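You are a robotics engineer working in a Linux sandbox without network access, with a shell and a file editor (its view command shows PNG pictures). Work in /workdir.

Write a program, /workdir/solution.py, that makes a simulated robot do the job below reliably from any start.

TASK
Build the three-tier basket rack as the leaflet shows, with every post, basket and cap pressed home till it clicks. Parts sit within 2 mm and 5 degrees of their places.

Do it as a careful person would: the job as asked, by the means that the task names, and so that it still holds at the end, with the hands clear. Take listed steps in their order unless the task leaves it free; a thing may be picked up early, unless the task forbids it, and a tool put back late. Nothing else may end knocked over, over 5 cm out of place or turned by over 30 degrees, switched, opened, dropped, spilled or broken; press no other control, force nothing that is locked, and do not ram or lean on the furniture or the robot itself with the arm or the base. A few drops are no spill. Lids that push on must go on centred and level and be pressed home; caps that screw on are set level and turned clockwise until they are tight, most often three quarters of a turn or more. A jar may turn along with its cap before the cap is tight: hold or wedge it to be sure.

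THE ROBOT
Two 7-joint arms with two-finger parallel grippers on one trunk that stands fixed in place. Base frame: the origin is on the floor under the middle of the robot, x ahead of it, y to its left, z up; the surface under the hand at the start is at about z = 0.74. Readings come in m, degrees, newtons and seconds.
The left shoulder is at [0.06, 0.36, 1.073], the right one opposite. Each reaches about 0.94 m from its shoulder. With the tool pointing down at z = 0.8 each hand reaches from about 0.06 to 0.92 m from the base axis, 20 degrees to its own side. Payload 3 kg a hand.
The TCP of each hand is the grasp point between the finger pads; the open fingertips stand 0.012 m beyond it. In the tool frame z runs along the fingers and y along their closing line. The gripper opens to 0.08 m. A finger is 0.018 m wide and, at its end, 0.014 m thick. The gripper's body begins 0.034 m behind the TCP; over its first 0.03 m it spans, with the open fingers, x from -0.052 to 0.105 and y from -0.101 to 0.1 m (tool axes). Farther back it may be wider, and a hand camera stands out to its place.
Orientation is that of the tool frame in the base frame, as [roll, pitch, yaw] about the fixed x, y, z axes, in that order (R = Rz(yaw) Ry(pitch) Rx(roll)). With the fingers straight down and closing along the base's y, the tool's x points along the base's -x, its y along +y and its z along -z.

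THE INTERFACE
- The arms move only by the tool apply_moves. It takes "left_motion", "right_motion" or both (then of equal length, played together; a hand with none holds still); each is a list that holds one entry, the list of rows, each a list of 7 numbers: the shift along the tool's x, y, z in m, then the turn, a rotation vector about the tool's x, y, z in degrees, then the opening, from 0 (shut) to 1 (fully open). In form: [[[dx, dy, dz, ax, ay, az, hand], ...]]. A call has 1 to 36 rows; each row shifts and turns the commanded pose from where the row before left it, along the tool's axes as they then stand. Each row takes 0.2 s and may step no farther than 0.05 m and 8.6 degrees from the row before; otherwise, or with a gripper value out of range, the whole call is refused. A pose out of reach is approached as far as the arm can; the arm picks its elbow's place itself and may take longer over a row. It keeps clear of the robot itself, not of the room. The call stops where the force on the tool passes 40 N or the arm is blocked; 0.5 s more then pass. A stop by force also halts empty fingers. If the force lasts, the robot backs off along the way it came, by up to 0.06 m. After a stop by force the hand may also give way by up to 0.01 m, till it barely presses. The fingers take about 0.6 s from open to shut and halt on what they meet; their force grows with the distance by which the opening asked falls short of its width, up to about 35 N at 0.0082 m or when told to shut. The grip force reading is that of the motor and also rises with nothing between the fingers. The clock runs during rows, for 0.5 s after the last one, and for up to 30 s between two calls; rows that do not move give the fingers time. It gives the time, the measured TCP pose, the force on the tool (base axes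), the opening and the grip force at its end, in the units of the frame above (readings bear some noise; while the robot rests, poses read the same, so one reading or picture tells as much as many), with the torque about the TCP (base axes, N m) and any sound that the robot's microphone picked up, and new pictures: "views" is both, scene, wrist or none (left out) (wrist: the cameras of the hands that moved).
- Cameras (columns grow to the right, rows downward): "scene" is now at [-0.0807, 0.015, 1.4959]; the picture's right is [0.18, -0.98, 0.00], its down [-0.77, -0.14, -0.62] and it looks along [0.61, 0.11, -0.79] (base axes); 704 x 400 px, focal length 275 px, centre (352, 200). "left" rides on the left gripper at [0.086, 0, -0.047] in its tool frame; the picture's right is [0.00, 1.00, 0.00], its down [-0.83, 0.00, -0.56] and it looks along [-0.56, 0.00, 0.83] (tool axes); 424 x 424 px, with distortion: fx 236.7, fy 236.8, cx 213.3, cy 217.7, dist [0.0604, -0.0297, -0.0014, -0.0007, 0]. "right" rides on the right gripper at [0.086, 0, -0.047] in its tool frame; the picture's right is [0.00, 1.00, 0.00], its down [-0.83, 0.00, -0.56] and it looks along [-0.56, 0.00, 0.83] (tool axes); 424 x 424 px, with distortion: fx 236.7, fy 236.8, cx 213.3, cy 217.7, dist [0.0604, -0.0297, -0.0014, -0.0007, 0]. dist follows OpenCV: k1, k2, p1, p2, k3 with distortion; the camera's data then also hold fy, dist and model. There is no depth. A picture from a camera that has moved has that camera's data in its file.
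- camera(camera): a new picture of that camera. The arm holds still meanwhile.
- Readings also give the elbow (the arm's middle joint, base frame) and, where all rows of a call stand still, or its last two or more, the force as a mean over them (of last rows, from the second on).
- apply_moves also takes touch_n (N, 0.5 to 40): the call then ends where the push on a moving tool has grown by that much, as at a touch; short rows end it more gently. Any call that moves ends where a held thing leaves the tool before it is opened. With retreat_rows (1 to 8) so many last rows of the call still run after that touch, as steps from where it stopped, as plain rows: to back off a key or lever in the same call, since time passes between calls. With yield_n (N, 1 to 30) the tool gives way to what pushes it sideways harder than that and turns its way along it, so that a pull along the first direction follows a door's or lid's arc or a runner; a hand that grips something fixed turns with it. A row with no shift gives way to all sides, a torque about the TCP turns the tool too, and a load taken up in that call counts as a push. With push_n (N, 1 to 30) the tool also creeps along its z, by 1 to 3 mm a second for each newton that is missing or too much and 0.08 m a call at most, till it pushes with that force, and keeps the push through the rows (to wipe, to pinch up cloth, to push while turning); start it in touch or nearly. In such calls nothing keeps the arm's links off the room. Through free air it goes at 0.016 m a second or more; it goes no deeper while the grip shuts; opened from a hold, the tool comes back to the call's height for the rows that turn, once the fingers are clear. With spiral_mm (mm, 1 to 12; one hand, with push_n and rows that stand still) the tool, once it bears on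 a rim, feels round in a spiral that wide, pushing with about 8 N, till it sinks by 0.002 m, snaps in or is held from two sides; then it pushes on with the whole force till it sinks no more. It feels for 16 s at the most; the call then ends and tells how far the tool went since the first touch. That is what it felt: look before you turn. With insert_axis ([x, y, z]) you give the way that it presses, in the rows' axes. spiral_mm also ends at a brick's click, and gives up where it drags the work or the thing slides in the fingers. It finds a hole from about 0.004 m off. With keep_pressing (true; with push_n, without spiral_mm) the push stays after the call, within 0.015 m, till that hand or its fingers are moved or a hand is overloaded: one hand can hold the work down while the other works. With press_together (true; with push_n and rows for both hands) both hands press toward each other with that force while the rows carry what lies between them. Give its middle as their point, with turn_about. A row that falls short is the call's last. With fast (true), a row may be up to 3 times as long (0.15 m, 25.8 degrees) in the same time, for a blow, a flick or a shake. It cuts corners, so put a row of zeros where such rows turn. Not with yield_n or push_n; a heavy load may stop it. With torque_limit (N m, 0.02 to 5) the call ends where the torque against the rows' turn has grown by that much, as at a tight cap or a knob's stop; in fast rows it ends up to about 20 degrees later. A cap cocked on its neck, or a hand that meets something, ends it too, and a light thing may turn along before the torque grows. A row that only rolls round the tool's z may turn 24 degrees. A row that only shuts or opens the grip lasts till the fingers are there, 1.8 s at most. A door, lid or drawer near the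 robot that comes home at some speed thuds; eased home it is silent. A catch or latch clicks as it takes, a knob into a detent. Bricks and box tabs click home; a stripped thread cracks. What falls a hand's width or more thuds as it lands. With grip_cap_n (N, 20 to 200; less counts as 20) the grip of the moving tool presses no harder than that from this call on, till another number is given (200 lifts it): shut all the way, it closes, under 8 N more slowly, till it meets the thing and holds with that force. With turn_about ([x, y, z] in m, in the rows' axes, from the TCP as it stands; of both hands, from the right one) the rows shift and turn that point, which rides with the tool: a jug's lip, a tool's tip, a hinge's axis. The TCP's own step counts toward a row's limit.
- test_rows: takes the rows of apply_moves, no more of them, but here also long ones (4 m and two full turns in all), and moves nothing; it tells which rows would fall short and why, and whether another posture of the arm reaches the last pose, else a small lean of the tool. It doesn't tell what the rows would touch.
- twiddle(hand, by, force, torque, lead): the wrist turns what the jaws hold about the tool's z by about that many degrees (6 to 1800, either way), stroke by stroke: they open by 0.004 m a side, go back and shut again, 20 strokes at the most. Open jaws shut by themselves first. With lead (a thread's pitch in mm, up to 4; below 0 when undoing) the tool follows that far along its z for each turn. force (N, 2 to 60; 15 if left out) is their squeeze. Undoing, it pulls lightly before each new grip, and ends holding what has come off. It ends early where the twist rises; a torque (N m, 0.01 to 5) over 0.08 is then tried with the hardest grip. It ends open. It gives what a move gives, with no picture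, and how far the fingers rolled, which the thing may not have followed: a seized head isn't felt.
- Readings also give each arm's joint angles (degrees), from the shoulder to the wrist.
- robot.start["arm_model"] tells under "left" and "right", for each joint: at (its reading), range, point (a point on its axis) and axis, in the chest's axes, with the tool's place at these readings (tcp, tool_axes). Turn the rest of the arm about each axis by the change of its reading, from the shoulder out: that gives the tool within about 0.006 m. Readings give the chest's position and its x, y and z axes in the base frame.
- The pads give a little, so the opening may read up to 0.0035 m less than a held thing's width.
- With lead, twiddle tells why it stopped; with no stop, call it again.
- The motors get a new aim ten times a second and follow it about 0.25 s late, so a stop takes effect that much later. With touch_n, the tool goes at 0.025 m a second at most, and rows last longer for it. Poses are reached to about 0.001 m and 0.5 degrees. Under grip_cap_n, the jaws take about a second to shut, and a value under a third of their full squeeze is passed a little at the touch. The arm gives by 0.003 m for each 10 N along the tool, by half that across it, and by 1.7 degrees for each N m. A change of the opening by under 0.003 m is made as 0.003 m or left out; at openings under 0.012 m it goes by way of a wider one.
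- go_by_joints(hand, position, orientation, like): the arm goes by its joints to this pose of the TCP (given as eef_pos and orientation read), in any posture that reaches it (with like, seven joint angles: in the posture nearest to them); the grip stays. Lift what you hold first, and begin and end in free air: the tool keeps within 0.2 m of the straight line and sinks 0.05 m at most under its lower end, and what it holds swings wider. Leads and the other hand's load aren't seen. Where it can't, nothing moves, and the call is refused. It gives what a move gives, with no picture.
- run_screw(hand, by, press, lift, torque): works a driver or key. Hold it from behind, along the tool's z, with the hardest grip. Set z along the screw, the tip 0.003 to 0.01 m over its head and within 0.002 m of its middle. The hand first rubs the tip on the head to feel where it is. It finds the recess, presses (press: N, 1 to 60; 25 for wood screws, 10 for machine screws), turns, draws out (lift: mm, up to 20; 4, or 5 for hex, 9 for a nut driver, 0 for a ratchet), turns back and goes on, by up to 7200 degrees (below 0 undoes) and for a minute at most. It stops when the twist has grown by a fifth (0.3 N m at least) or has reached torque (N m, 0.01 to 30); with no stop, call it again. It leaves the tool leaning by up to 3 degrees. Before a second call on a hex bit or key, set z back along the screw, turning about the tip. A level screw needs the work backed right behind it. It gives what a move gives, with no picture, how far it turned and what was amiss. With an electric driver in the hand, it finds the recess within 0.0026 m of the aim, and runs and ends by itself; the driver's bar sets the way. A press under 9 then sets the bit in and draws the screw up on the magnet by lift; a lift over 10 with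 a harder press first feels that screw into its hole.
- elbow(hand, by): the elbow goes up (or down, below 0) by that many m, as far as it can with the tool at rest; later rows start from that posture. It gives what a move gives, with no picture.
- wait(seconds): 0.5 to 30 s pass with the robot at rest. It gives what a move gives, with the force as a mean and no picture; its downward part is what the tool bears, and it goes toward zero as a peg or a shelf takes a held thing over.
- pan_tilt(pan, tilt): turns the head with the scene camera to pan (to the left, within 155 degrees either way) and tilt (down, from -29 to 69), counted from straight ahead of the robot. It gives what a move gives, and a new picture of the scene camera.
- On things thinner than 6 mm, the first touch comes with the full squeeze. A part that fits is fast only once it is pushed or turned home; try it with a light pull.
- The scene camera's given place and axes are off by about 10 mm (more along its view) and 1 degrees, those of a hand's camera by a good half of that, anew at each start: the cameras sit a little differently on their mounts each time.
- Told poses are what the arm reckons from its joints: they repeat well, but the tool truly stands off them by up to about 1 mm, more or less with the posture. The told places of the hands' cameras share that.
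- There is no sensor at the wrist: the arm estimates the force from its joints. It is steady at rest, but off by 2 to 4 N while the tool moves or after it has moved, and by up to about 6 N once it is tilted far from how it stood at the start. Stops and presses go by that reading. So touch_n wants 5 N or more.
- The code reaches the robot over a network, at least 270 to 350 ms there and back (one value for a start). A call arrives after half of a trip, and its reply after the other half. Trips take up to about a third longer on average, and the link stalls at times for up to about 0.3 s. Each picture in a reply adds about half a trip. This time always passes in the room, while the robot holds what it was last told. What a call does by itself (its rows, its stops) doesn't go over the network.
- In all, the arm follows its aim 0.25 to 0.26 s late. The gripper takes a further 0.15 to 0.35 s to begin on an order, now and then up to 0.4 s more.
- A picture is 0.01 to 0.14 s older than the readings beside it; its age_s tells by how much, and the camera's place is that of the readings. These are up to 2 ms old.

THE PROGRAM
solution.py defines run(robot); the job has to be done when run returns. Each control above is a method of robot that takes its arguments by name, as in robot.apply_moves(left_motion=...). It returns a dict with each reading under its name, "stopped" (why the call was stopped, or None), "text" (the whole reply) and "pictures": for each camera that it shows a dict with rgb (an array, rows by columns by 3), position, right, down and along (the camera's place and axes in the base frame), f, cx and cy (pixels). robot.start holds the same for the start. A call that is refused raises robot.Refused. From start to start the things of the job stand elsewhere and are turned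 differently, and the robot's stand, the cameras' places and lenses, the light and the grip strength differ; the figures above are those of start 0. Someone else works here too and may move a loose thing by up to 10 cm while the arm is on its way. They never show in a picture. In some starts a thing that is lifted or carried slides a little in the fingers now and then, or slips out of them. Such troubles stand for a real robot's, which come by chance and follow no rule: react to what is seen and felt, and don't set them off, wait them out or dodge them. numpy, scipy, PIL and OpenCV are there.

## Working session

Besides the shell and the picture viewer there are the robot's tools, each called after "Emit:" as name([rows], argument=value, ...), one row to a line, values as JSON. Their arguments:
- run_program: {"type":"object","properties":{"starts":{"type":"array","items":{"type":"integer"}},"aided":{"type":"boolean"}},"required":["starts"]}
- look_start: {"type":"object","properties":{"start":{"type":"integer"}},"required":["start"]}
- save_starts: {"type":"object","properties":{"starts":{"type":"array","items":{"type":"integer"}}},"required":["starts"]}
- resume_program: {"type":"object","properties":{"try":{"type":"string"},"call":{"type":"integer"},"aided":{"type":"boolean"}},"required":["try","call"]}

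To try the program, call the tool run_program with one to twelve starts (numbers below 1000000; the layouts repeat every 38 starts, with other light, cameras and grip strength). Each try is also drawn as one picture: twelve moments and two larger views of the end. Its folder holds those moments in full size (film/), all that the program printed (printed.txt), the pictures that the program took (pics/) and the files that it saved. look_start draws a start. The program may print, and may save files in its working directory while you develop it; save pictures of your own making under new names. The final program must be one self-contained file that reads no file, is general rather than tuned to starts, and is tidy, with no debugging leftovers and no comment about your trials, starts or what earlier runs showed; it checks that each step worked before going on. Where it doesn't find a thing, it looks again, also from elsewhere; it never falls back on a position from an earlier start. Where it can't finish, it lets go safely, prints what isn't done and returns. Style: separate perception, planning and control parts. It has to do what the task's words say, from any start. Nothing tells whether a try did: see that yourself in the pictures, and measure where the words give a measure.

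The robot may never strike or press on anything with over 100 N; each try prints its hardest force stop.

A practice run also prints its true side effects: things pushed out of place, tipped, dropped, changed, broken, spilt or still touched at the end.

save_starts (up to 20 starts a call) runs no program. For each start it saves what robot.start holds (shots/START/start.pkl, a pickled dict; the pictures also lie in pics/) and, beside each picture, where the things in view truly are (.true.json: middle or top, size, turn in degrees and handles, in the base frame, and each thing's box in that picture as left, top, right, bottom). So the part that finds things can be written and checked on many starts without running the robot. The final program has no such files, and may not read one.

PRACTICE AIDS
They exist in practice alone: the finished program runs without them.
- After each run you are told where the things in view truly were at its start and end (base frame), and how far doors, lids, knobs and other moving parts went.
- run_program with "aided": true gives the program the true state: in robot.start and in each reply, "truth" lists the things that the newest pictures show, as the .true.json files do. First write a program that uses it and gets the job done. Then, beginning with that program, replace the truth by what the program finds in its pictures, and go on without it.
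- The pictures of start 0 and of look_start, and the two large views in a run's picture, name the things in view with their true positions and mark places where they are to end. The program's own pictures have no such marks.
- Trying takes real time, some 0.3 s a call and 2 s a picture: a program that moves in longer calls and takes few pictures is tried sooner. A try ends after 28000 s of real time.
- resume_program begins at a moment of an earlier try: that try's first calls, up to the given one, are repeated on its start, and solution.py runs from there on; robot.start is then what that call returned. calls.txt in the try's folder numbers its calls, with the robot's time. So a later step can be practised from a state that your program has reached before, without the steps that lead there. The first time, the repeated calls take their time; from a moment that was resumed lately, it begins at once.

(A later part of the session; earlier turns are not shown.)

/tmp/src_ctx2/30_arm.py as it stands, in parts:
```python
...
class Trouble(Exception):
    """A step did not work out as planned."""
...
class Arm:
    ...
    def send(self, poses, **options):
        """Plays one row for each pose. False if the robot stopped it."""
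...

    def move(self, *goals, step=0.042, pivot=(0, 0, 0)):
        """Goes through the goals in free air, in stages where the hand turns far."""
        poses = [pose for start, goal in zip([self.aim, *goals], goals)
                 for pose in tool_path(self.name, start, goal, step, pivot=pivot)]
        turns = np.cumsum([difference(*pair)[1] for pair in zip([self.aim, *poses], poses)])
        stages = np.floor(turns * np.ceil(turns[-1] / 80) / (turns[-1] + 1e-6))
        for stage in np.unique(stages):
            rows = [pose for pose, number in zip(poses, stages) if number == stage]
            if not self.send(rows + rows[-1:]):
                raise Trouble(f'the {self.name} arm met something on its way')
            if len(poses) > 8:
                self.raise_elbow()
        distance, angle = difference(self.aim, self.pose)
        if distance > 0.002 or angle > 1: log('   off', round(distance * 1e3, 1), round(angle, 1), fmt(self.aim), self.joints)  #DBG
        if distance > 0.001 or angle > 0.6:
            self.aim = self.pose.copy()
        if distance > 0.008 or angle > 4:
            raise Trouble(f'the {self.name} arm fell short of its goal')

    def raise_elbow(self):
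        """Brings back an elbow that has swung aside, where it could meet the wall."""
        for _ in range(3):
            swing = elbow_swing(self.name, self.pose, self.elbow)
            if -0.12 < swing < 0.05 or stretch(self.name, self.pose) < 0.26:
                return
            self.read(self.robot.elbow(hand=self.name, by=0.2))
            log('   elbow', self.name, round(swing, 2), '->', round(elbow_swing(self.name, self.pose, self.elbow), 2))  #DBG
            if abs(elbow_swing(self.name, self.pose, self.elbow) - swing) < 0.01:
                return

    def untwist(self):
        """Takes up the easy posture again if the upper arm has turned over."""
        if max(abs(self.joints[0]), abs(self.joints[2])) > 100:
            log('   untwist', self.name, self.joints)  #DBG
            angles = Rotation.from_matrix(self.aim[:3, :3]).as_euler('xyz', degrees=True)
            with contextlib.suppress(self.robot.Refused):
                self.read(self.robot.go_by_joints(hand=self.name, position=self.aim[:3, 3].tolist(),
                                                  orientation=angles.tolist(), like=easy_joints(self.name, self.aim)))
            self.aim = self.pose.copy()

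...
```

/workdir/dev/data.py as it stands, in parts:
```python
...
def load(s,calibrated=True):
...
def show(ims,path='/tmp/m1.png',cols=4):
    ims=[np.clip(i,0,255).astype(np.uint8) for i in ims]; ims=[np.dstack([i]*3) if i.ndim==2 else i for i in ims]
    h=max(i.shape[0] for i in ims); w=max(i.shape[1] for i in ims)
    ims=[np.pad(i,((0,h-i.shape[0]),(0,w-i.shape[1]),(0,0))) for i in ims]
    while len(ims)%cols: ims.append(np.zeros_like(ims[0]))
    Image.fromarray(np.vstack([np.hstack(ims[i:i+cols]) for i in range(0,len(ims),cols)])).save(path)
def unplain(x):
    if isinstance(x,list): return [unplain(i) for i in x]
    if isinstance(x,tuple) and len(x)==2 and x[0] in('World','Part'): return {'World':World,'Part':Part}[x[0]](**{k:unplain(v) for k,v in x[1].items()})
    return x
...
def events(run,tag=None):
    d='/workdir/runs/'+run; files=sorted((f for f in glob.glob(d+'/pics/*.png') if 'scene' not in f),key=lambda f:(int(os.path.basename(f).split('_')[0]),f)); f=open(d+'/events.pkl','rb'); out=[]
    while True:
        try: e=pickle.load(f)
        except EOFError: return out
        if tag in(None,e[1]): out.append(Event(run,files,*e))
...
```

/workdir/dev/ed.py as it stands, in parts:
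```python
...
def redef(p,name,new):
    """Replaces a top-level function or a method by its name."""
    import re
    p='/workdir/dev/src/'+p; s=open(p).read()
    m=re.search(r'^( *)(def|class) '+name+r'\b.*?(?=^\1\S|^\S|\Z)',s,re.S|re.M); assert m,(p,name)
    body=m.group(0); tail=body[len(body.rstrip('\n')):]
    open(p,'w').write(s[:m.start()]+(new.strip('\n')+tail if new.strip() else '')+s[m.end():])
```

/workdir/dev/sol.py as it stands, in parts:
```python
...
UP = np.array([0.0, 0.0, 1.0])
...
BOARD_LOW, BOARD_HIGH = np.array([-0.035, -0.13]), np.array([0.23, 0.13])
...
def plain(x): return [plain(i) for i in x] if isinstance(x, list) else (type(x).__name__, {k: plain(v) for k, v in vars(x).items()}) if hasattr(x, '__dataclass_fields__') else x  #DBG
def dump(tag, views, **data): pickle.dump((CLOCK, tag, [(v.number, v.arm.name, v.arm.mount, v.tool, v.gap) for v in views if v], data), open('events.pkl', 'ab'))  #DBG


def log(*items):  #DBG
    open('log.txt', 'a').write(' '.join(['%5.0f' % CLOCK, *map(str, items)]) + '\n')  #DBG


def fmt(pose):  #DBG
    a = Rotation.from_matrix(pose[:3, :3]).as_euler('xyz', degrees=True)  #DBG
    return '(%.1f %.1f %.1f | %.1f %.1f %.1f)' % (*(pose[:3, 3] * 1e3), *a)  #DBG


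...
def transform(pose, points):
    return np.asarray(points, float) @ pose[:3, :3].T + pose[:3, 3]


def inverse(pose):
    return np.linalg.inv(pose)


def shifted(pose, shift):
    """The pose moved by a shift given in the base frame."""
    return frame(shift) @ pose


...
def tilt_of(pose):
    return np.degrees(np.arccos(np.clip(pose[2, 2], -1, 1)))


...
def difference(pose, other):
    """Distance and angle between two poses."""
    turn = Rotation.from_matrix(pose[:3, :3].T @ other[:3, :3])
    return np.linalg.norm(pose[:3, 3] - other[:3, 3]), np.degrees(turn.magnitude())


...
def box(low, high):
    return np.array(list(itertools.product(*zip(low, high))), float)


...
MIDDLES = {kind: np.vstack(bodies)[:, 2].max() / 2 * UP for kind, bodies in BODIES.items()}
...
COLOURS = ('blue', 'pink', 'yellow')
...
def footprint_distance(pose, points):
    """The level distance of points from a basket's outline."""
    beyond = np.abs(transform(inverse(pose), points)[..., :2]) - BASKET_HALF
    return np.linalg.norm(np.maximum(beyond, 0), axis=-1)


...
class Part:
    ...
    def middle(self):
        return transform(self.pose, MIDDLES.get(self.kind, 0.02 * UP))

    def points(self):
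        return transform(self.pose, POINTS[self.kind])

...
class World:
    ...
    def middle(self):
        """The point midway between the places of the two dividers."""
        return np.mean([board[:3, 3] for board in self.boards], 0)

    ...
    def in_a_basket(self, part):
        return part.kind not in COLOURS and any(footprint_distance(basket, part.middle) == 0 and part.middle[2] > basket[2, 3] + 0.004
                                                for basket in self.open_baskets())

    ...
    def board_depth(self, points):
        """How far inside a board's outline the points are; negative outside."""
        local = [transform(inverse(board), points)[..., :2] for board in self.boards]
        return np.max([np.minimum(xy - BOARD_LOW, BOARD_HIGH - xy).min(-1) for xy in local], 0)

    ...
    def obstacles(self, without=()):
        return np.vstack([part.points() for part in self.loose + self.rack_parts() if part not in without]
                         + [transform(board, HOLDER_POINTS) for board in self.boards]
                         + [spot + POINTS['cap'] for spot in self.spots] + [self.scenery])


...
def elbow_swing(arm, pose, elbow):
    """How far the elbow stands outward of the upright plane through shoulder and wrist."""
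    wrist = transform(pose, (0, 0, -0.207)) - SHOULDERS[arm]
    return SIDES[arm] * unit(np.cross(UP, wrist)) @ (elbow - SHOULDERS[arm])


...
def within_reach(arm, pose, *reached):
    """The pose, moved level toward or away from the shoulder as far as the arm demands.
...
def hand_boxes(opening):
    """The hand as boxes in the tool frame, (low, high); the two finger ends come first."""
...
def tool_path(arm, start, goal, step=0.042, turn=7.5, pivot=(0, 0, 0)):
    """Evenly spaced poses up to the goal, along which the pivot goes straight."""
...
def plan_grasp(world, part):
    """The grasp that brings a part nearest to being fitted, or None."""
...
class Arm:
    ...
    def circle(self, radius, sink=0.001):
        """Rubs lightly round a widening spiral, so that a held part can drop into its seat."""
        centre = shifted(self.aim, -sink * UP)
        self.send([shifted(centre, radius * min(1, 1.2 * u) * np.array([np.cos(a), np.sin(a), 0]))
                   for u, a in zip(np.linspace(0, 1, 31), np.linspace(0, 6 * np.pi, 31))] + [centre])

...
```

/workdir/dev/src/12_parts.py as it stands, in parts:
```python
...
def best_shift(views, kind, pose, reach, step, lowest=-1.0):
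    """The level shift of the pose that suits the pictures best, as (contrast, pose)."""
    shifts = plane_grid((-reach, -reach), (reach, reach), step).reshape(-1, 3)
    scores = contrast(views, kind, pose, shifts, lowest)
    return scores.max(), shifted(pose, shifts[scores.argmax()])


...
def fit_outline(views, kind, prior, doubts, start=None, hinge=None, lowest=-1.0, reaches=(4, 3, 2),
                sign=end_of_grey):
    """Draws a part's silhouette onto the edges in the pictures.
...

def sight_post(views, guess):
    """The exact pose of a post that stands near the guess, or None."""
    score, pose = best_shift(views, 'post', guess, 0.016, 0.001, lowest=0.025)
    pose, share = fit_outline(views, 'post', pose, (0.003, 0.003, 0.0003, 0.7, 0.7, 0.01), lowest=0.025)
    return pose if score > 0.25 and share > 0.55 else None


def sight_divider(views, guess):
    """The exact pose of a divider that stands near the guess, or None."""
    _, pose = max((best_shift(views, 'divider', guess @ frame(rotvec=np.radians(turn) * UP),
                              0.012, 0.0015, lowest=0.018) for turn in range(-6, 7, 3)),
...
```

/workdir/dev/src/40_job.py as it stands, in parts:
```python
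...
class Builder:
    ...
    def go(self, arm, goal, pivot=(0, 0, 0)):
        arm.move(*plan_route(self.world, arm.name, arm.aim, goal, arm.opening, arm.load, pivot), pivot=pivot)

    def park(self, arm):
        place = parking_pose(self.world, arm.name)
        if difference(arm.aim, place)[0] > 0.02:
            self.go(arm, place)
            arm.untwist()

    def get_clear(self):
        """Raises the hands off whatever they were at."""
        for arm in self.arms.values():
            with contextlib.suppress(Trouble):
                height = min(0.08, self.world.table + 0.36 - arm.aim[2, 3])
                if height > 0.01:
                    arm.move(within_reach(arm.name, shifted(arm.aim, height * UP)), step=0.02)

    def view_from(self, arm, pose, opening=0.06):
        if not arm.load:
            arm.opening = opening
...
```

```bash
cd /workdir/runs/034_start76; grep -v TEXT log.txt | grep -n -B14 -A8 "STOP" | cut -c1-200 | head -90; grep -n "hardest" log.txt | head -2; grep -h "elbow" ../03[2-4]*/log.txt | awk '{print $4}' | sort -n | uniq -c | tr '\n' ' '
```

```text
1-   44 calibrated left 6 0.21 [-0.0008  0.     -0.0024  0.0023 -0.0043 -0.0005] (523.0 117.8 749.4 | 0.0 0.0 6.1)
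2-   82    off 2.2 1.1 (488.6 183.4 903.5 | 180.0 -25.0 -60.0) [39.5, 45.6, 24.6, 78.2, -39.4, 76.6, -44.6]
3-   85 calibrated right 6 0.19 [-0.0009 -0.0005  0.0124 -0.0017  0.0018  0.0021] (523.1 118.8 749.7 | 0.0 0.0 6.0)
4-   85    posts [0.76, 0.8, 0.74, 0.75, 0.76, 0.7, 0.58, 0.71, 0.16, 0.07, 0.14]
5-   85    spots [1.0, 0.99, 0.99, 0.93, 0.37]
6-   85 survey {'post': 8, 'cap': 0, 'divider': 2, 'blue': 1, 'pink': 1, 'yellow': 1} table 0.7395 edge 0.351
7-  107    cap fits [(1.22, 0, 0.7483), (1.17, 1, 0.7474), (1.32, 180, 0.7701), (1.47, 0, 0.74), (1.94, 0, 0.7399), (1.26, 180, 0.7644), (1.32, 66, 0.7473), (1.38, 64, 0.747), (1.46, 66, 0.748), (1.29
8-  107    spot [0.387 0.498 0.74 ] ('cap', '(384.8 493.5 739.9 | -0.0 -0.2 0.0)')
9-  118    cap fits [(1.39, 1, 0.7403), (1.86, 1, 0.7403), (1.17, 179, 0.7646), (1.44, 66, 0.748), (1.3, 65, 0.7471), (1.39, 66, 0.7483), (1.19, 64, 0.7473), (1.38, 65, 0.7477)]
10-  118    spot [ 0.39  -0.024  0.74 ] ('cap', '(389.3 -20.5 740.3 | 0.1 -1.2 -0.0)')
11-  128    elbow right 0.08 -> 0.06
12-  129    elbow right 0.06 -> 0.06
13-  129    cap fits [(1.13, 1, 0.7487), (1.25, 1, 0.7483), (1.17, 180, 0.7709), (1.3, 1, 0.7404), (1.8, 1, 0.7403), (1.08, 179, 0.7646), (1.43, 66, 0.7481), (1.33, 66, 0.7474), (1.18, 64, 0.7469), (1
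14-  129    spot [ 0.393 -0.186  0.74 ] ('cap', '(393.9 -184.2 740.3 | -0.3 -0.8 0.0)')
15:  132    STOP stopped in row 8 (right hand): the arm was blocked; the commanded pose is now the measured one (400.9 -287.2 1032.4 | 179.9 0.4 -171.8) 0.06
16-  132 TROUBLE
17:  135    STOP stopped in row 3 (right hand): the arm was blocked (forearm on something outside); the commanded pose is now the measured one (399.4 -287.3 1051.9 | -179.9 0.4 -171.7) 0.06
18-  137    untwist right [-124.3, 51.4, 137.2, 143.0, -32.7, 81.3, 31.5]
19-  173    posts [0.78, 0.7, 0.78, 0.74, 0.71, 0.77, 0.74, 0.71, 0.06, 0.16, 0.15, 0.18, 0.15]
20-  173    spots [0.99, 0.99, 0.99, 0.93, 0.44, 0.34, 0.32]
21-  173 survey {'post': 8, 'cap': 0, 'divider': 2, 'blue': 1, 'pink': 1, 'yellow': 1} table 0.7395 edge 0.351
22-  183    cap fits [(1.08, 0, 0.7484), (1.24, 1, 0.7474), (1.09, 179, 0.7711), (1.27, 1, 0.7401), (1.79, 1, 0.7402), (1.11, 179, 0.7645), (1.45, 65, 0.7477), (1.35, 66, 0.7473), (1.19, 64, 0.7476), 
23-  183    spot [ 0.393 -0.189  0.74 ] ('cap', '(393.6 -184.2 740.2 | -0.1 -0.6 0.0)')
24-  191    cap fits [(1.4, 1, 0.7403), (1.87, 1, 0.7404), (1.17, 179, 0.7648), (1.45, 66, 0.7482), (1.32, 66, 0.7475), (1.2, 65, 0.7474), (1.35, 65, 0.7479), (1.36, 65, 0.7479)]
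25-  191    spot [ 0.39  -0.024  0.74 ] ('cap', '(389.3 -20.6 740.4 | -0.1 -1.1 0.0)')
--
33-  211 pick blue (527.2 118.4 749.5 | 0.0 0.0 6.1)
34-  211    grasp right fit 0.0 [-174.    0.   12.] 0.15
35-  224    locate blue (527.2 118.4 749.5 | 0.0 0.0 6.1) -> (523.5 118.9 750.6 | -0.0 0.1 6.0)
36-  229    locate blue (523.5 118.9 750.6 | -0.0 0.1 6.0) -> (523.2 118.7 750.8 | -0.0 0.2 6.1)
37-  232    grip blue 0.0142 [0.1, 0.3, 0.3]
38-  233 fit blue right
39-  243    down at (-0.6 -0.8 -1.5 | -0.2 -0.1 -0.0)
40-  248    rack (650.6 75.8 750.2 | 0.0 0.0 -90.3)
41-  248 pick post (505.0 -113.0 748.5 | 0.0 0.0 0.0)
42-  248    grasp right fit 0.44 [-45.   0.   0.] 0.093
43-  256    locate post (505.0 -113.0 748.5 | 0.0 0.0 0.0) -> (507.1 -112.0 748.5 | -0.0 -0.1 0.0)
44-  263    grip post 0.0163 [1.4, -0.3, -0.1]
45-  264 fit post right
46-  264 INJECT [ 0.576 -0.085  0.88 ]
47:  268    STOP injected drop (575.6 -84.6 880.3 | 179.9 -0.2 156.6) 0.0
48-  268 TROUBLE
49-  274    elbow right 0.18 -> 0.08
50-  276    elbow right 0.08 -> 0.04
51-  276    off 2.2 0.3 (420.0 -355.0 1119.5 | -180.0 0.0 -180.0) [14.2, -36.4, -11.1, 144.9, -7.1, 71.2, 7.7]
52-  307    posts [0.7, 0.71, 0.32, 0.7, 0.67, 0.59, 0.24, 0.61, 0.6]
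53-  307    spots [0.99, 0.99, 0.98, 0.97, 0.89]
54-  307 survey {'post': 7, 'cap': 0, 'divider': 2, 'blue': 0, 'pink': 1, 'yellow': 1} table 0.7395 edge 0.351
55-  331    fallen fits post [(0.97, 85, 61), (1.18, 83, 62), (0.84, 98, 52), (1.18, 83, 62), (0.94, 97, -118), (1.26, 98, -118), (0.78, 83, -127), (1.25, 98, -118)]
--
60-  346    cap fits [(1.11, 0, 0.7485), (1.27, 1, 0.748), (1.14, 179, 0.7709), (1.31, 1, 0.7402), (1.77, 1, 0.7401), (1.11, 179, 0.7646), (1.41, 66, 0.7478), (1.34, 66, 0.7474), (1.23, 65, 0.7563), (
61-  346    spot [ 0.393 -0.186  0.74 ] ('cap', '(393.6 -184.5 740.1 | -0.4 -0.7 0.0)')
62-  352    elbow right 0.08 -> 0.05
63-  360    cap fits [(1.22, 0, 0.7481), (1.14, 1, 0.7479), (1.29, 179, 0.7702), (1.4, 1, 0.7401), (1.94, 0, 0.74), (1.26, 180, 0.7644), (1.24, 68, 0.7476), (1.34, 65, 0.7471), (1.4, 67, 0.748), (1.43
64-  360    spot [0.384 0.498 0.74 ] ('cap', '(384.7 493.7 740.0 | -0.1 -0.2 0.0)')
65-  368    cap fits [(1.52, 1, 0.7398), (1.59, 0, 0.7389), (1.86, 179, 0.7635), (1.29, 134, 0.759), (1.16, 68, 0.747), (1.15, 71, 0.747), (1.18, 70, 0.7468), (1.09, 71, 0.7472)]
66-  368    spot [0.468 0.579 0.74 ] ('cap', '(464.4 574.0 763.5 | -179.5 -0.1 -0.0)')
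67-  368 stock {'post': 8, 'cap': 4, 'divider': 2, 'blue': 0, 'pink': 1, 'yellow': 1}
68-  368 pick post (492.0 376.0 748.5 | 0.0 0.0 0.0)
69-  368    grasp left fit 0.44 [-45.   0.   0.] 0.162
70-  373    locate post (492.0 376.0 748.5 | 0.0 0.0 0.0) -> (493.5 374.4 748.5 | -0.2 0.1 -0.0)
71-  380    grip post 0.0163 [0.8, 0.0, 1.2]
72-  381 fit post left
73-  381 INJECT [0.713 0.18  0.897]
74:  386    STOP injected drop (712.9 180.4 896.6 | 180.0 -0.1 159.5) 0.0
75-  386 TROUBLE
76-  422    posts [0.75, 0.75, 0.73, 0.66, 0.3, 0.64, 0.67, 0.26, 0.08]
77-  422    spots [1.0, 0.99, 0.99, 0.99, 0.95, 0.93]
78-  422 survey {'post': 6, 'cap': 0, 'divider': 2, 'blue': 0, 'pink': 1, 'yellow': 1} table 0.7395 edge 0.351
79-  432    fallen fits post [(1.46, 83, 62), (1.22, 88, 60), (1.2, 88, 60), (1.46, 83, 62), (1.51, 98, -118), (1.25, 94, -119), (1.25, 94, -119), (1.51, 98, -118)]
80-  432    cap fits [(0.55, 1, 0.748), (0.63, 0, 0.7482), (0.46, 180, 0.7723), (0.56, 132, 0.7689), (0.6, 131, 0.7683), (0.62, 68, 0.7562), (0.56, 134, 0.7694), (0.57, 70, 0.7565)]
81-  432    spot [ 0.492 -0.141  0.749] ('post', '(502.5 -115.8 769.7 | -97.8 0.3 151.8)')
82-  441    fallen fits post [(0.29, 103, -53), (0.56, 7, 179), (0.33, 111, -17), (0.31, 121, -65), (0.29, 84, 125), (0.34, 66, 164), (0.32, 58, 114)]
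--
107-  510 pick post (413.0 158.2 747.8 | 90.9 89.6 30.8)
108-  510    grasp left hand over 10.06 [-60.   0.   0.] 0.176
109-  513    follow 0.93 (415.5 160.8 748.5 | 93.6 89.6 34.1)
110-  513    locate post (413.0 158.2 747.8 | 90.9 89.6 30.8) -> (415.5 160.8 748.5 | 93.6 89.6 34.1)
111-  520    grip post 0.0157 [0.1, -0.7, 0.5]
112-  522 hand over
113-  526    slide 0.0
114-  526    held 0.76 (27.9 0.0 5.1 | 180.0 -89.9 180.0) -> (27.7 -0.6 5.2 | 179.8 -89.8 -179.8)
115-  536    off 0.7 1.2 (500.0 -55.0 1149.5 | -90.0 -90.0 0.0) [8.7, -7.3, 5.7, 138.2, 100.1, 79.6, 48.3]
116-  541    grip post 0.0163 [5.6, -2.2, -1.3]
117-  546    off 1.9 1.1 (500.0 -140.0 1149.5 | -90.0 -90.0 0.0) [2.9, -8.2, -1.1, 139.4, 90.4, 89.3, 48.9]
118-  546 fit post right
119-  552    off 2.9 0.2 (420.0 565.0 1119.5 | -180.0 0.0 -180.0) [-18.5, -25.1, -9.9, 136.8, -4.3, 68.1, -25.9]
120-  556 INJECT [ 0.691 -0.04   0.896]
121:  560    STOP injected drop (690.8 -40.1 896.4 | -179.9 -9.3 -171.8) 0.0
122-  560 TROUBLE
19:  135    TEXT ['the right forearm leant on something, up to 82 N', 'hardest press of base, trunk or arm so far: 82 N', 'stops so far: 2']
20:  137    TEXT ['the right forearm leant on something, up to 4 N', 'hardest press of base, trunk or arm so far: 82 N', 'stops so far: 2']
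      1 -0.26       1 -0.24       1 -0.17       1 -0.13       2 -0.12     110 0.05     164 0.06     115 0.07      70 0.08      35 0.09      21 0.1      15 0.11      11 0.12      11 0.13       7 0.14       1 0.15       6 0.16       1 0.18       1 0.19       1 0.22 
```

```bash
cd /workdir/runs; python3 - <<'EOF'
import re,glob,numpy as np
J=[]
for f in glob.glob('03[0-4]*/log.txt'):
    for l in open(f):
        m=re.search(r'off .*\((.*)\|(.*)\) \[(.*)\]',l)
        if m: J.append((f[:12],float(l.split()[0]),np.array(m.group(1).split(),float),np.array(m.group(2).split(),float),np.array(m.group(3).split(','),float)))
q=np.array([j[4] for j in J]); print(len(q))
print(np.percentile(np.abs(q[:,2]),[50,75,90,95,99]))
for j in J:
    if abs(j[4][2])>50: print(j[0],j[1],j[2],j[3],j[4])
EOF
grep -h untwist 0[23]*/log.txt; head -3 034_start76/calls.txt; grep -n " 12[0-9]\.\| 13[0-9]\." 034_start76/calls.txt | cut -c1-150 | head -20
```

```text
245
[ 9.5   15.1   20.18  24.68  33.404]
  137    untwist right [-124.3, 51.4, 137.2, 143.0, -32.7, 81.3, 31.5]
1 2.6 s apply_moves
2 4.8 s apply_moves
3 5.2 s camera
67:67 122.4 s apply_moves
68:68 122.8 s camera
69:69 126.4 s apply_moves
70:70 127.7 s elbow
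71:71 128.9 s elbow
72:72 129.3 s camera
73:73 132.4 s apply_moves
74:74 135.2 s apply_moves
75:75 137.1 s apply_moves
```

```bash
cd /workdir/dev; cat data.py | head -70; cat ed.py
```

```text
import sys,pickle,json,glob,os,time
sys.path.insert(0,'/workdir/dev')
from sol import *
from PIL import Image
np.set_printoptions(precision=4,suppress=True,linewidth=170)
class FakeArm:
    def __init__(s,name): s.name=name; s.mount=np.zeros(6); s.side=SIDES[name]; s.load=None
CT=frame((.086,0,-.047),Rotation.from_matrix(np.column_stack([[0,1,0],[-0.8261,0,-0.5635],[-0.5635,0,0.8261]])).as_rotvec())
def picview(f,arm,gap=.08):
    d=json.load(open(f[:-4]+'.json')); d['rgb']=np.array(Image.open(f).convert('RGB'))
    told=frame(d['position'],Rotation.from_matrix(np.column_stack([d['right'],d['down'],d['along']])).as_rotvec())
    arm.pose=told@inverse(CT); arm.gap=gap; v=View(d,arm); v.file=f; return v
def truth(s): return json.load(open(f'/workdir/shots/{s%38}/pics/000_scene.true.json'))['things']
STARTS=[6,11,23,4,7,13,16,22,28,31,34]
def load(s,calibrated=True):
    arms={n:FakeArm(n) for n in SIDES}; out=[]
    if calibrated and os.path.exists(f'/tmp/mount{s}.pkl'):
        m=pickle.load(open(f'/tmp/mount{s}.pkl','rb'))
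        for n in arms: arms[n].mount=m[n]
    d=glob.glob(f'/workdir/runs/01[78]_start{s}')[0]
    files=sorted(f for f in glob.glob(d+'/pics/*.png') if 'scene' not in f)
    if os.path.exists(d+'/views.pkl'): tags=[x[0] for x in pickle.load(open(d+'/views.pkl','rb'))]
    else: tags=[l.split()[2] for l in open(d+'/printed.txt') if l.startswith('SHOT')]
    for f,t in zip(files,['start']*2+tags):
        v=picview(f,arms['left' if 'left' in f else 'right']); v.tag=t; out.append(v)
    return arms,out
def true_basket(s,c):
    t=[t for t in truth(s) if t['name'].endswith(c+' basket')][0]
    return level_frame((*t['centre'][:2],.751),t['yaw']),t['tilt']
def show(ims,path='/tmp/m1.png',cols=4):
    ims=[np.clip(i,0,255).astype(np.uint8) for i in ims]; ims=[np.dstack([i]*3) if i.ndim==2 else i for i in ims]
    h=max(i.shape[0] for i in ims); w=max(i.shape[1] for i in ims)
    ims=[np.pad(i,((0,h-i.shape[0]),(0,w-i.shape[1]),(0,0))) for i in ims]
    while len(ims)%cols: ims.append(np.zeros_like(ims[0]))
    Image.fromarray(np.vstack([np.hstack(ims[i:i+cols]) for i in range(0,len(ims),cols)])).save(path)
def unplain(x):
    if isinstance(x,list): return [unplain(i) for i in x]
    if isinstance(x,tuple) and len(x)==2 and x[0] in('World','Part'): return {'World':World,'Part':Part}[x[0]](**{k:unplain(v) for k,v in x[1].items()})
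    return x
class Event:
    def __init__(s,run,files,clock,tag,views,data):
        s.run,s.files,s.clock,s.tag,s.raw=run,files,clock,tag,views; s.__dict__.update({k:unplain(v) for k,v in data.items()})
    @property
    def views(s):
        out=[]
        for n,name,mount,tool,gap in s.raw:
            a=FakeArm(name); a.mount=mount; a.pose=tool; a.gap=gap; a.load=s.tag=='load' or None; f=s.files[n]
            d=json.load(open(f[:-4]+'.json')); d['rgb']=np.array(Image.open(f).convert('RGB')); v=View(d,a); v.file=f; out.append(v)
        return out
def events(run,tag=None):
    d='/workdir/runs/'+run; files=sorted((f for f in glob.glob(d+'/pics/*.png') if 'scene' not in f),key=lambda f:(int(os.path.basename(f).split('_')[0]),f)); f=open(d+'/events.pkl','rb'); out=[]
    while True:
        try: e=pickle.load(f)
        except EOFError: return out
        if tag in(None,e[1]): out.append(Event(run,files,*e))
def overlay(v,kind,pose,scale=2,crop=None,colour=(255,0,0)):
    im=cv2.resize(v.rgb.astype(np.uint8),None,fx=scale,fy=scale,interpolation=cv2.INTER_CUBIC)
    if pose is not None:
        pts=np.vstack([HOLES,SOCKETS]) if kind in COLOURS else outline(v,kind,pose)[0]
        for p in v.project(transform(pose,pts)) if len(pts) else []: cv2.circle(im,tuple(np.round((p+.5)*scale-.5).astype(int)),1 if kind in COLOURS or scale>2 else 0,colour,-1)
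        if crop:
            c=np.clip(np.round(v.project(transform(pose,MIDDLES.get(kind,np.zeros(3))))).astype(int),crop,424-crop); im=im[(c[1]-crop)*scale:(c[1]+crop)*scale,(c[0]-crop)*scale:(c[0]+crop)*scale]
    return im
def ring_overlay(im,v,rack,scale):
    for s in SOCKETS:
        for p in v.project(transform(rack,rings([(.0078,0)],24)+s)): cv2.circle(im,tuple(np.round((p+.5)*scale-.5).astype(int)),0 if scale<4 else 1,(0,255,0),-1)
    return im
def sub(p,a,b,n=1):
    p='/workdir/dev/src/'+p if '/' not in p else p
    s=open(p).read(); assert s.count(a)>=1,(p,a); open(p,'w').write(s.replace(a,b) if n==0 else s.replace(a,b,n))
def redef(p,name,new):
    """Replaces a top-level function or a method by its name."""
    import re
    p='/workdir/dev/src/'+p; s=open(p).read()
    m=re.search(r'^( *)(def|class) '+name+r'\b.*?(?=^\1\S|^\S|\Z)',s,re.S|re.M); assert m,(p,name)
    body=m.group(0); tail=body[len(body.rstrip('\n')):]
    open(p,'w').write(s[:m.start()]+(new.strip('\n')+tail if new.strip() else '')+s[m.end():])
```

```bash
cd /workdir/dev; cp -r src /tmp/src_ctx3; ./pe <<'EOF'
redef('30_arm.py','move','''
    def move(self, *goals, step=0.042, pivot=(0, 0, 0)):
        """Goes through the goals in free air; a long way is gone in stages, with an eye on the elbow."""
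        poses = [pose for start, goal in zip([self.aim, *goals], goals)
                 for pose in tool_path(self.name, start, goal, step, pivot=pivot)]
        far = len(poses) > 8 or difference(self.aim, poses[-1])[0] > 0.075
        while poses:
            stages = -(-len(poses) // (3 if self.awkward() else 11)) if far else 1
            count = -(-len(poses) // stages)
            rows, poses = poses[:count], poses[count:]
            arrived = self.send(rows + rows[-1:])
            if far:
                self.raise_elbow()
            if not arrived:
                raise Trouble(f'the {self.name} arm met something on its way')
        distance, angle = difference(self.aim, self.pose)
        if distance > 0.002 or angle > 1: log('   off', round(distance * 1e3, 1), round(angle, 1), fmt(self.aim), self.joints)  #DBG
        if distance > 0.001 or angle > 0.6:
            self.aim = self.pose.copy()
        if distance > 0.008 or angle > 4:
            raise Trouble(f'the {self.name} arm fell short of its goal')

    def twist(self):
        """How far the upper arm is turned about itself."""
        return abs(self.joints[2])

    def awkward(self):
        """Whether the arm is in a posture from which the elbow may swing out fast."""
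        return self.twist() > 45 or elbow_swing(self.name, self.pose, self.elbow) > 0.055
''')
sub('30_arm.py',"if max(abs(self.joints[0]), abs(self.joints[2])) > 100:","if self.twist() > 70:")
sub('30_arm.py',"'->', round(elbow_swing(self.name, self.pose, self.elbow), 2))  #DBG","'->', round(elbow_swing(self.name, self.pose, self.elbow), 2), np.round(self.joints[:3]))  #DBG")
sub('40_job.py',"""        if difference(arm.aim, place)[0] > 0.02:
            self.go(arm, place)
            arm.untwist()
""","""        if difference(arm.aim, place)[0] > 0.02:
            self.go(arm, place)
        arm.untwist()
""")
sub('40_job.py',"""                    arm.move(within_reach(arm.name, shifted(arm.aim, height * UP)), step=0.02)
""","""                    arm.move(within_reach(arm.name, shifted(arm.aim, height * UP)), step=0.02)
                if arm.twist() > 100:
                    self.park(arm)
""")
redef('12_parts.py','sight_post','''
def sight_post(views, guess):
    """The exact pose of a post that stands near the guess, or None."""
    score, start = best_shift(views, 'post', guess, 0.016, 0.001, lowest=0.025)
    for sign, enough in ((end_of_grey, 0.55), (end_of_smooth, 0.44)):
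        pose, share = fit_outline(views, 'post', start, (0.003, 0.003, 0.0003, 0.7, 0.7, 0.01), lowest=0.025, sign=sign)
        if score > 0.25 and share > enough:
            return pose
    return None
''')
EOF
cat > /tmp/cases.py <<'EOF'
from data import *
cases=[]
for run in sorted(os.listdir('/workdir/runs')):
    if run[:3] not in('033','034'): continue
    seen=[]
    for e in events(run,'state'):
        w=e.world
        if not e.surveyed or not w.tiers: continue
        for p in w.loose:
            if p.kind in('post','cap') and (tilt_of(p.pose)>15 and p.kind=='post' or w.in_a_basket(p)):
                if any(np.linalg.norm(p.middle-q)<.012 for q in seen): continue
                seen.append(p.middle); g=plan_grasp(w,p); L=inverse(w.rack)@p.pose; m=transform(L,MIDDLES[p.kind]); a=L[:3,2]
                cases.append((run,e.clock,w,w.loose.index(p)))
                print(run,int(e.clock),p.kind,'tier',w.tiers,len(w.filled),'mid',(m*1e3).round(),'dir',round(np.degrees(np.arctan2(a[1],a[0]))),'tilt',round(tilt_of(p.pose)),'board',round(float(w.board_depth(p.middle))*1e3),'bask',[round(float(footprint_distance(b.pose,p.middle))*1e3) for b in w.loose if b.kind in COLOURS],g and (g.purpose,round(g.cost)))
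pickle.dump([(r,c,plain(w),i) for r,c,w,i in cases],open('/workdir/dev/cases.pkl','wb'))
EOF
./py -W ignore /tmp/cases.py
```

```text
034_start76 368 post tier 1 0 mid [ 231. -167.   15.] dir -28 tilt 98 board 71 bask [386, 93] None
034_start76 484 post tier 1 0 mid [-244.  -13.   31.] dir 101 tilt 61 board 26 bask [0, 448] ('set down', 14)
034_start76 510 post tier 1 0 mid [ -42. -216.   -2.] dir 30 tilt 90 board -158 bask [159, 309] ('hand over', 10)
034_start76 666 post tier 1 0 mid [134.  48.   0.] dir 85 tilt 88 board -23 bask [297, 103] None
034_start76 1368 post tier 1 2 mid [ -29. -215.   -2.] dir 0 tilt 90 board -172 bask [169, 300] ('hand over', 10)
034_start76 1659 post tier 1 2 mid [-110. -170.   -1.] dir 11 tilt 90 board -91 bask [83, 345] None
034_start76 2108 post tier 2 1 mid [54. 18. 12.] dir -50 tilt 89 board -103 bask [160] None
034_start78 496 post tier 2 1 mid [ 111. -119.  -89.] dir -91 tilt 90 board -57 bask [153] ('set down', 16)
034_start78 523 post tier 2 1 mid [512. -74. -90.] dir -60 tilt 90 board -77 bask [115] ('set down', 14)
034_start79 330 post tier 1 1 mid [163. -37.  -1.] dir -87 tilt 89 board -18 bask [380, 33] ('set down', 26)
034_start79 612 post tier 1 1 mid [425. -96.   8.] dir 162 tilt 90 board 12 bask [648, 91] ('hand over', 10)
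034_start79 803 post tier 1 2 mid [114. -77.  -0.] dir -135 tilt 89 board -63 bask [337, 91] None
034_start79 1197 post tier 2 0 mid [204.  53. -80.] dir -126 tilt 90 board 34 bask [397] ('hand over', 11)
034_start79 1365 post tier 2 0 mid [-140.  102.  -88.] dir 43 tilt 90 board -38 bask [93] None
034_start79 1365 post tier 2 0 mid [-227. -130.  -82.] dir 105 tilt 78 board -55 bask [16] ('set down', 17)
034_start81 1433 post tier 2 3 mid [202. -44. -80.] dir 2 tilt 89 board 16 bask [135] None
034_start84 1065 post tier 2 0 mid [-116.   17.   48.] dir -130 tilt 106 board -30 bask [115] None
034_start84 1388 post tier 2 0 mid [131.  10. -89.] dir 84 tilt 90 board -45 bask [362] None
034_start84 1388 post tier 2 0 mid [  -6. -183.  -73.] dir 167 tilt 66 board -159 bask [274] None
034_start84 1550 post tier 2 0 mid [-198.   -7.  -78.] dir -134 tilt 91 board 12 bask [43] None
034_start84 2129 post tier 2 1 mid [-128.   29.   30.] dir -144 tilt 116 board -19 bask [103] None
034_start85 276 post tier 1 0 mid [200.  -4.   8.] dir -122 tilt 87 board 46 bask [6, 448] None
034_start85 422 post tier 1 0 mid [-236. -106.    8.] dir -70 tilt 103 board -36 bask [411, 2] ('hand over', 11)
034_start88 353 post tier 1 1 mid [210.  17.   9.] dir 99 tilt 91 board 23 bask [403, 40] None
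034_start88 912 post tier 2 1 mid [245. -60. -82.] dir -4 tilt 89 board -15 bask [489] None
034_start91 418 post tier 1 0 mid [ 157. -116.   -2.] dir -110 tilt 90 board -30 bask [48, 394] None
034_start91 1197 post tier 2 0 mid [-351.  132.  -80.] dir 150 tilt 91 board 74 bask [585] ('hand over', 11)
034_start91 1783 post tier 2 2 mid [199. -86. -87.] dir -27 tilt 88 board -40 bask [252] None
034_start96 418 post tier 1 2 mid [344. -37.   7.] dir 2 tilt 90 board 76 bask [125, 551] None
034_start96 649 post tier 2 0 mid [ 164. -107.  -80.] dir -9 tilt 90 board -3 bask [366] ('set down', 16)
034_start96 678 post tier 2 0 mid [ 355. -159.  -81.] dir 30 tilt 90 board 67 bask [547] ('set down', 14)
```

```bash
cd /workdir/dev; cat >> data.py <<'EOF'
def top_down(w,part=None,tools=(),extra=(),centre=None,half=.26,px=400,title=''):
    c=(part.middle if centre is None else np.asarray(centre))[:2]; im=np.full((px,px,3),235,np.uint8); k=px/2/half
    P=lambda p:(int(px/2-(p[1]-c[1])*k),int(px/2-(p[0]-c[0])*k))
    cv2.line(im,P((w.front_edge,-2)),P((w.front_edge,2)),(0,0,0),1)
    for b in w.boards: cv2.fillConvexPoly(im,cv2.convexHull(np.array([P(p) for p in transform(b,np.pad(box(BOARD_LOW,BOARD_HIGH),((0,0),(0,1))))])),(220,190,140))
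    pts=w.obstacles([part]); 
    for p in pts[np.argsort(pts[:,2])]: h=np.clip((p[2]-w.table)/.16,0,1); cv2.circle(im,P(p),2,(int(120*(1-h)),int(200*(1-h)),int(120+135*h)),-1)
    for e in extra:
        for p in e: cv2.circle(im,P(p),1,(200,0,200),-1)
    if part:
        for p in part.points(): cv2.circle(im,P(p),2,(255,0,0),-1)
    for t,o in tools:
        for lo,hi in hand_boxes(o)[:6]: cv2.polylines(im,[cv2.convexHull(np.array([P(p) for p in transform(t,box(lo,hi))]))],True,(0,0,0),1)
    cv2.putText(im,title,(4,14),0,.45,(0,0,0),1); return im
def cases():
    return [(r,c,unplain(w),i) for r,c,w,i in pickle.load(open('/workdir/dev/cases.pkl','rb'))]
EOF
cat > /tmp/a.py <<'EOF'
from data import *
ims=[]
for n,(r,c,w,i) in enumerate(cases()):
    p=w.loose[i]
    if not plan_grasp(w,p): ims.append(top_down(w,p,px=340,half=.24,title=f'{n} t{w.tiers}+{len(w.filled)} tilt{tilt_of(p.pose):.0f} z{(p.middle[2]-w.table)*1e3:.0f}'))
show(ims,cols=5)
EOF
./py -W ignore /tmp/a.py
```

```text
(no output)
```

View /tmp/m1.png

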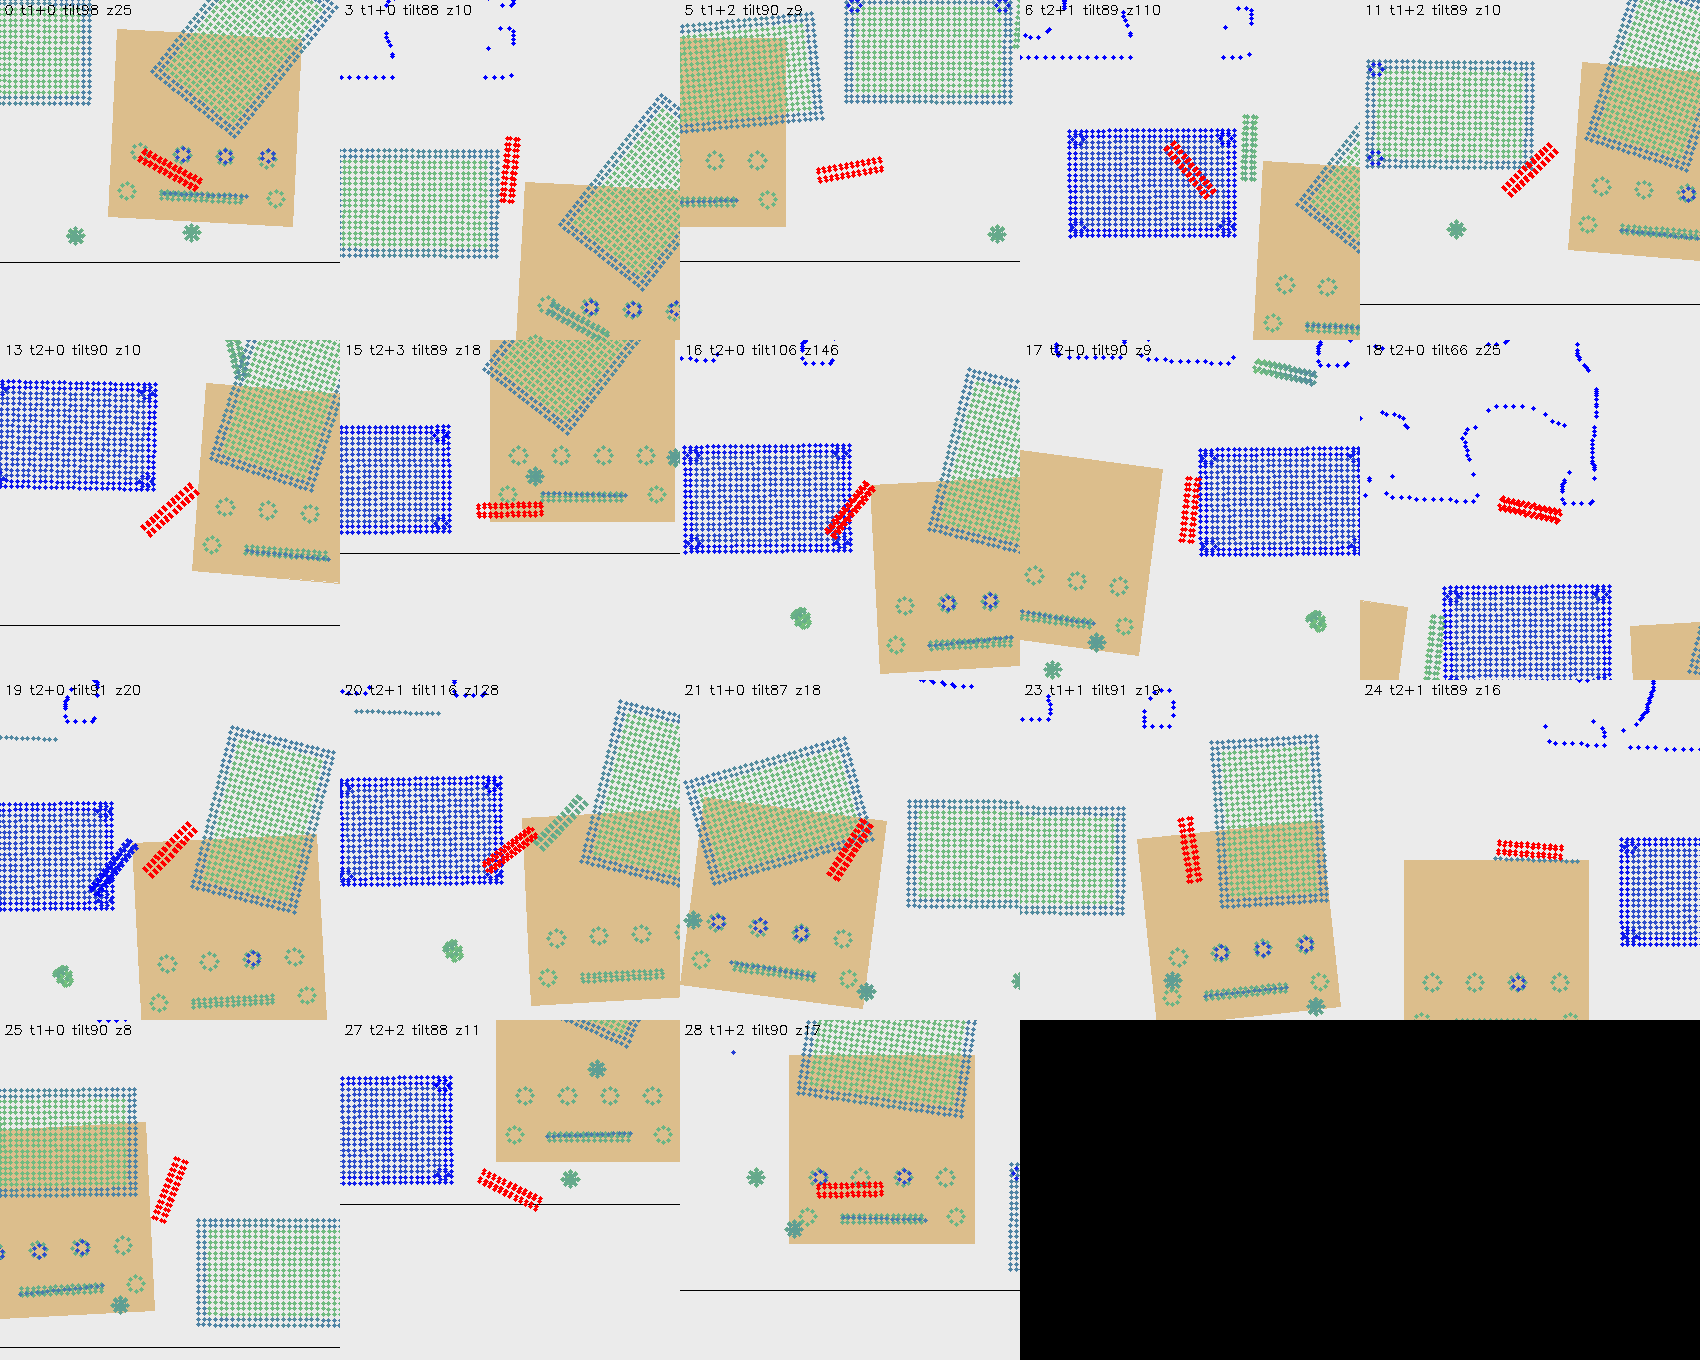

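```bash
cd /workdir/runs; for d in 02[0-9]_* 03[0-2]_*; do grep -H "slipped" $d/printed.txt 2>/dev/null | cut -c1-90; done; ls -d 02[0-9]_* 03[0-2]_* | tr '\n' ' '; echo; grep -h "STOP" 02[5-9]*/log.txt 03[0-2]*/log.txt | grep -i "left the\|slip\|no longer" | cut -c1-200
```

```text
024_start23/printed.txt:Trying again: the yellow basket slipped out of the fingers.
024_start4/printed.txt:Trying again: the blue basket slipped out of the fingers.
032_start23/printed.txt:Trying again: the post slipped out of the fingers.
032_start23/printed.txt:Trying again: the cap slipped out of the fingers.
032_start4/printed.txt:Trying again: the cap slipped out of the fingers.
032_start72/printed.txt:Trying again: the yellow basket slipped out of the fingers.
020_start0 020_start1 020_start11 020_start23 021_start1 022_start23 023_start0 023_start1 023_start23 023_start4 024_start1 024_start11 024_start23 024_start4 024_start6 024_start7 025_start23 026_start23 027_start23 028_start23 029_start23 030_start23 031_start23 032_start1 032_start11 032_start23 032_start4 032_start40 032_start51 032_start57 032_start68 032_start7 032_start72 
  470    STOP stopped in row 6 (right hand): the held thing left the tool; the commanded pose is now the measured one (640.3 -211.4 956.5 | -179.6 0.2 -170.2) 0.0
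  609    STOP stopped in row 13 (right hand): the held thing left the tool; the commanded pose is now the measured one (706.2 -111.5 1043.6 | -179.9 -0.8 -162.4) 0.0
  162    STOP stopped in row 4 (right hand): the held thing left the tool; the commanded pose is now the measured one (315.1 -142.8 898.1 | 179.7 0.1 -119.7) 0.0
  622    STOP stopped in row 6 (right hand): the held thing left the tool; the commanded pose is now the measured one (836.6 -266.2 1049.0 | -168.1 -0.3 -46.0) 0.0
```

```bash
cd /workdir/dev; sed -n 1,200p src/11_basket.py | grep -n "^def \|\"\"\"" ; sed -n '/^def search_basket/,/^def solve_mount/p' src/11_basket.py
```

```text
10:    """A basket's pose in one view, with the floor holes that gave it."""
17:def basket_mask(view, colour):
23:def overlap(view, mask, pose):
24:    """Intersection over union of a mask and a basket's silhouette, where the view is clear."""
30:def basket_outlines(view, colour, floor_z):
31:    """Rough poses of coloured patches that have a basket's outline, as (quality, pose)."""
56:def hole_centres(view, colour, pose):
57:    """Centres of hole-like spots, in the floor plane of a basket at this rough pose."""
77:def grow_lattice(points, seed):
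78:    """Numbers the points that lie on one square lattice with the seed: (chosen, indices)."""
96:def holes_in_sight(view, pose, holes):
97:    """Which holes neither the basket's walls nor the fingers hide."""
103:def solve_pose(view, pose, holes, pixels, level=False):
104:    """The pose near the given one that puts the holes on their pixels, and the misses."""
117:def match_floor(view, colour, pose, expected, faith):
118:    """Matches the floor's holes near a rough pose.
121:    """
156:def sight_basket(view, colour, guess, level=False, faith=0):
157:    """The basket's exact pose, starting from a rough one; None if it is not there."""
166:def search_basket(view, colour, guess, level=False, faith=0):
167:    """As sight_basket, but tries the whole picture if the basket is not at the guess."""
176:def solve_mount(sightings, floor_z, floor_doubt):
177:    """Hand-eye calibration from views of one basket that stands level.
180:    """
def search_basket(view, colour, guess, level=False, faith=0):
    """As sight_basket, but tries the whole picture if the basket is not at the guess."""
    sighting = sight_basket(view, colour, guess, level, faith)
    if sighting is None:
        for _, pose in basket_outlines(view, colour, guess[2, 3]):
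            pose = level_frame(pose[:3, 3], yaw_of(guess) + wrap(yaw_of(pose) - yaw_of(guess), 180))
            sighting = sighting or sight_basket(view, colour, pose, level)
    return sighting


def solve_mount(sightings, floor_z, floor_doubt):
```

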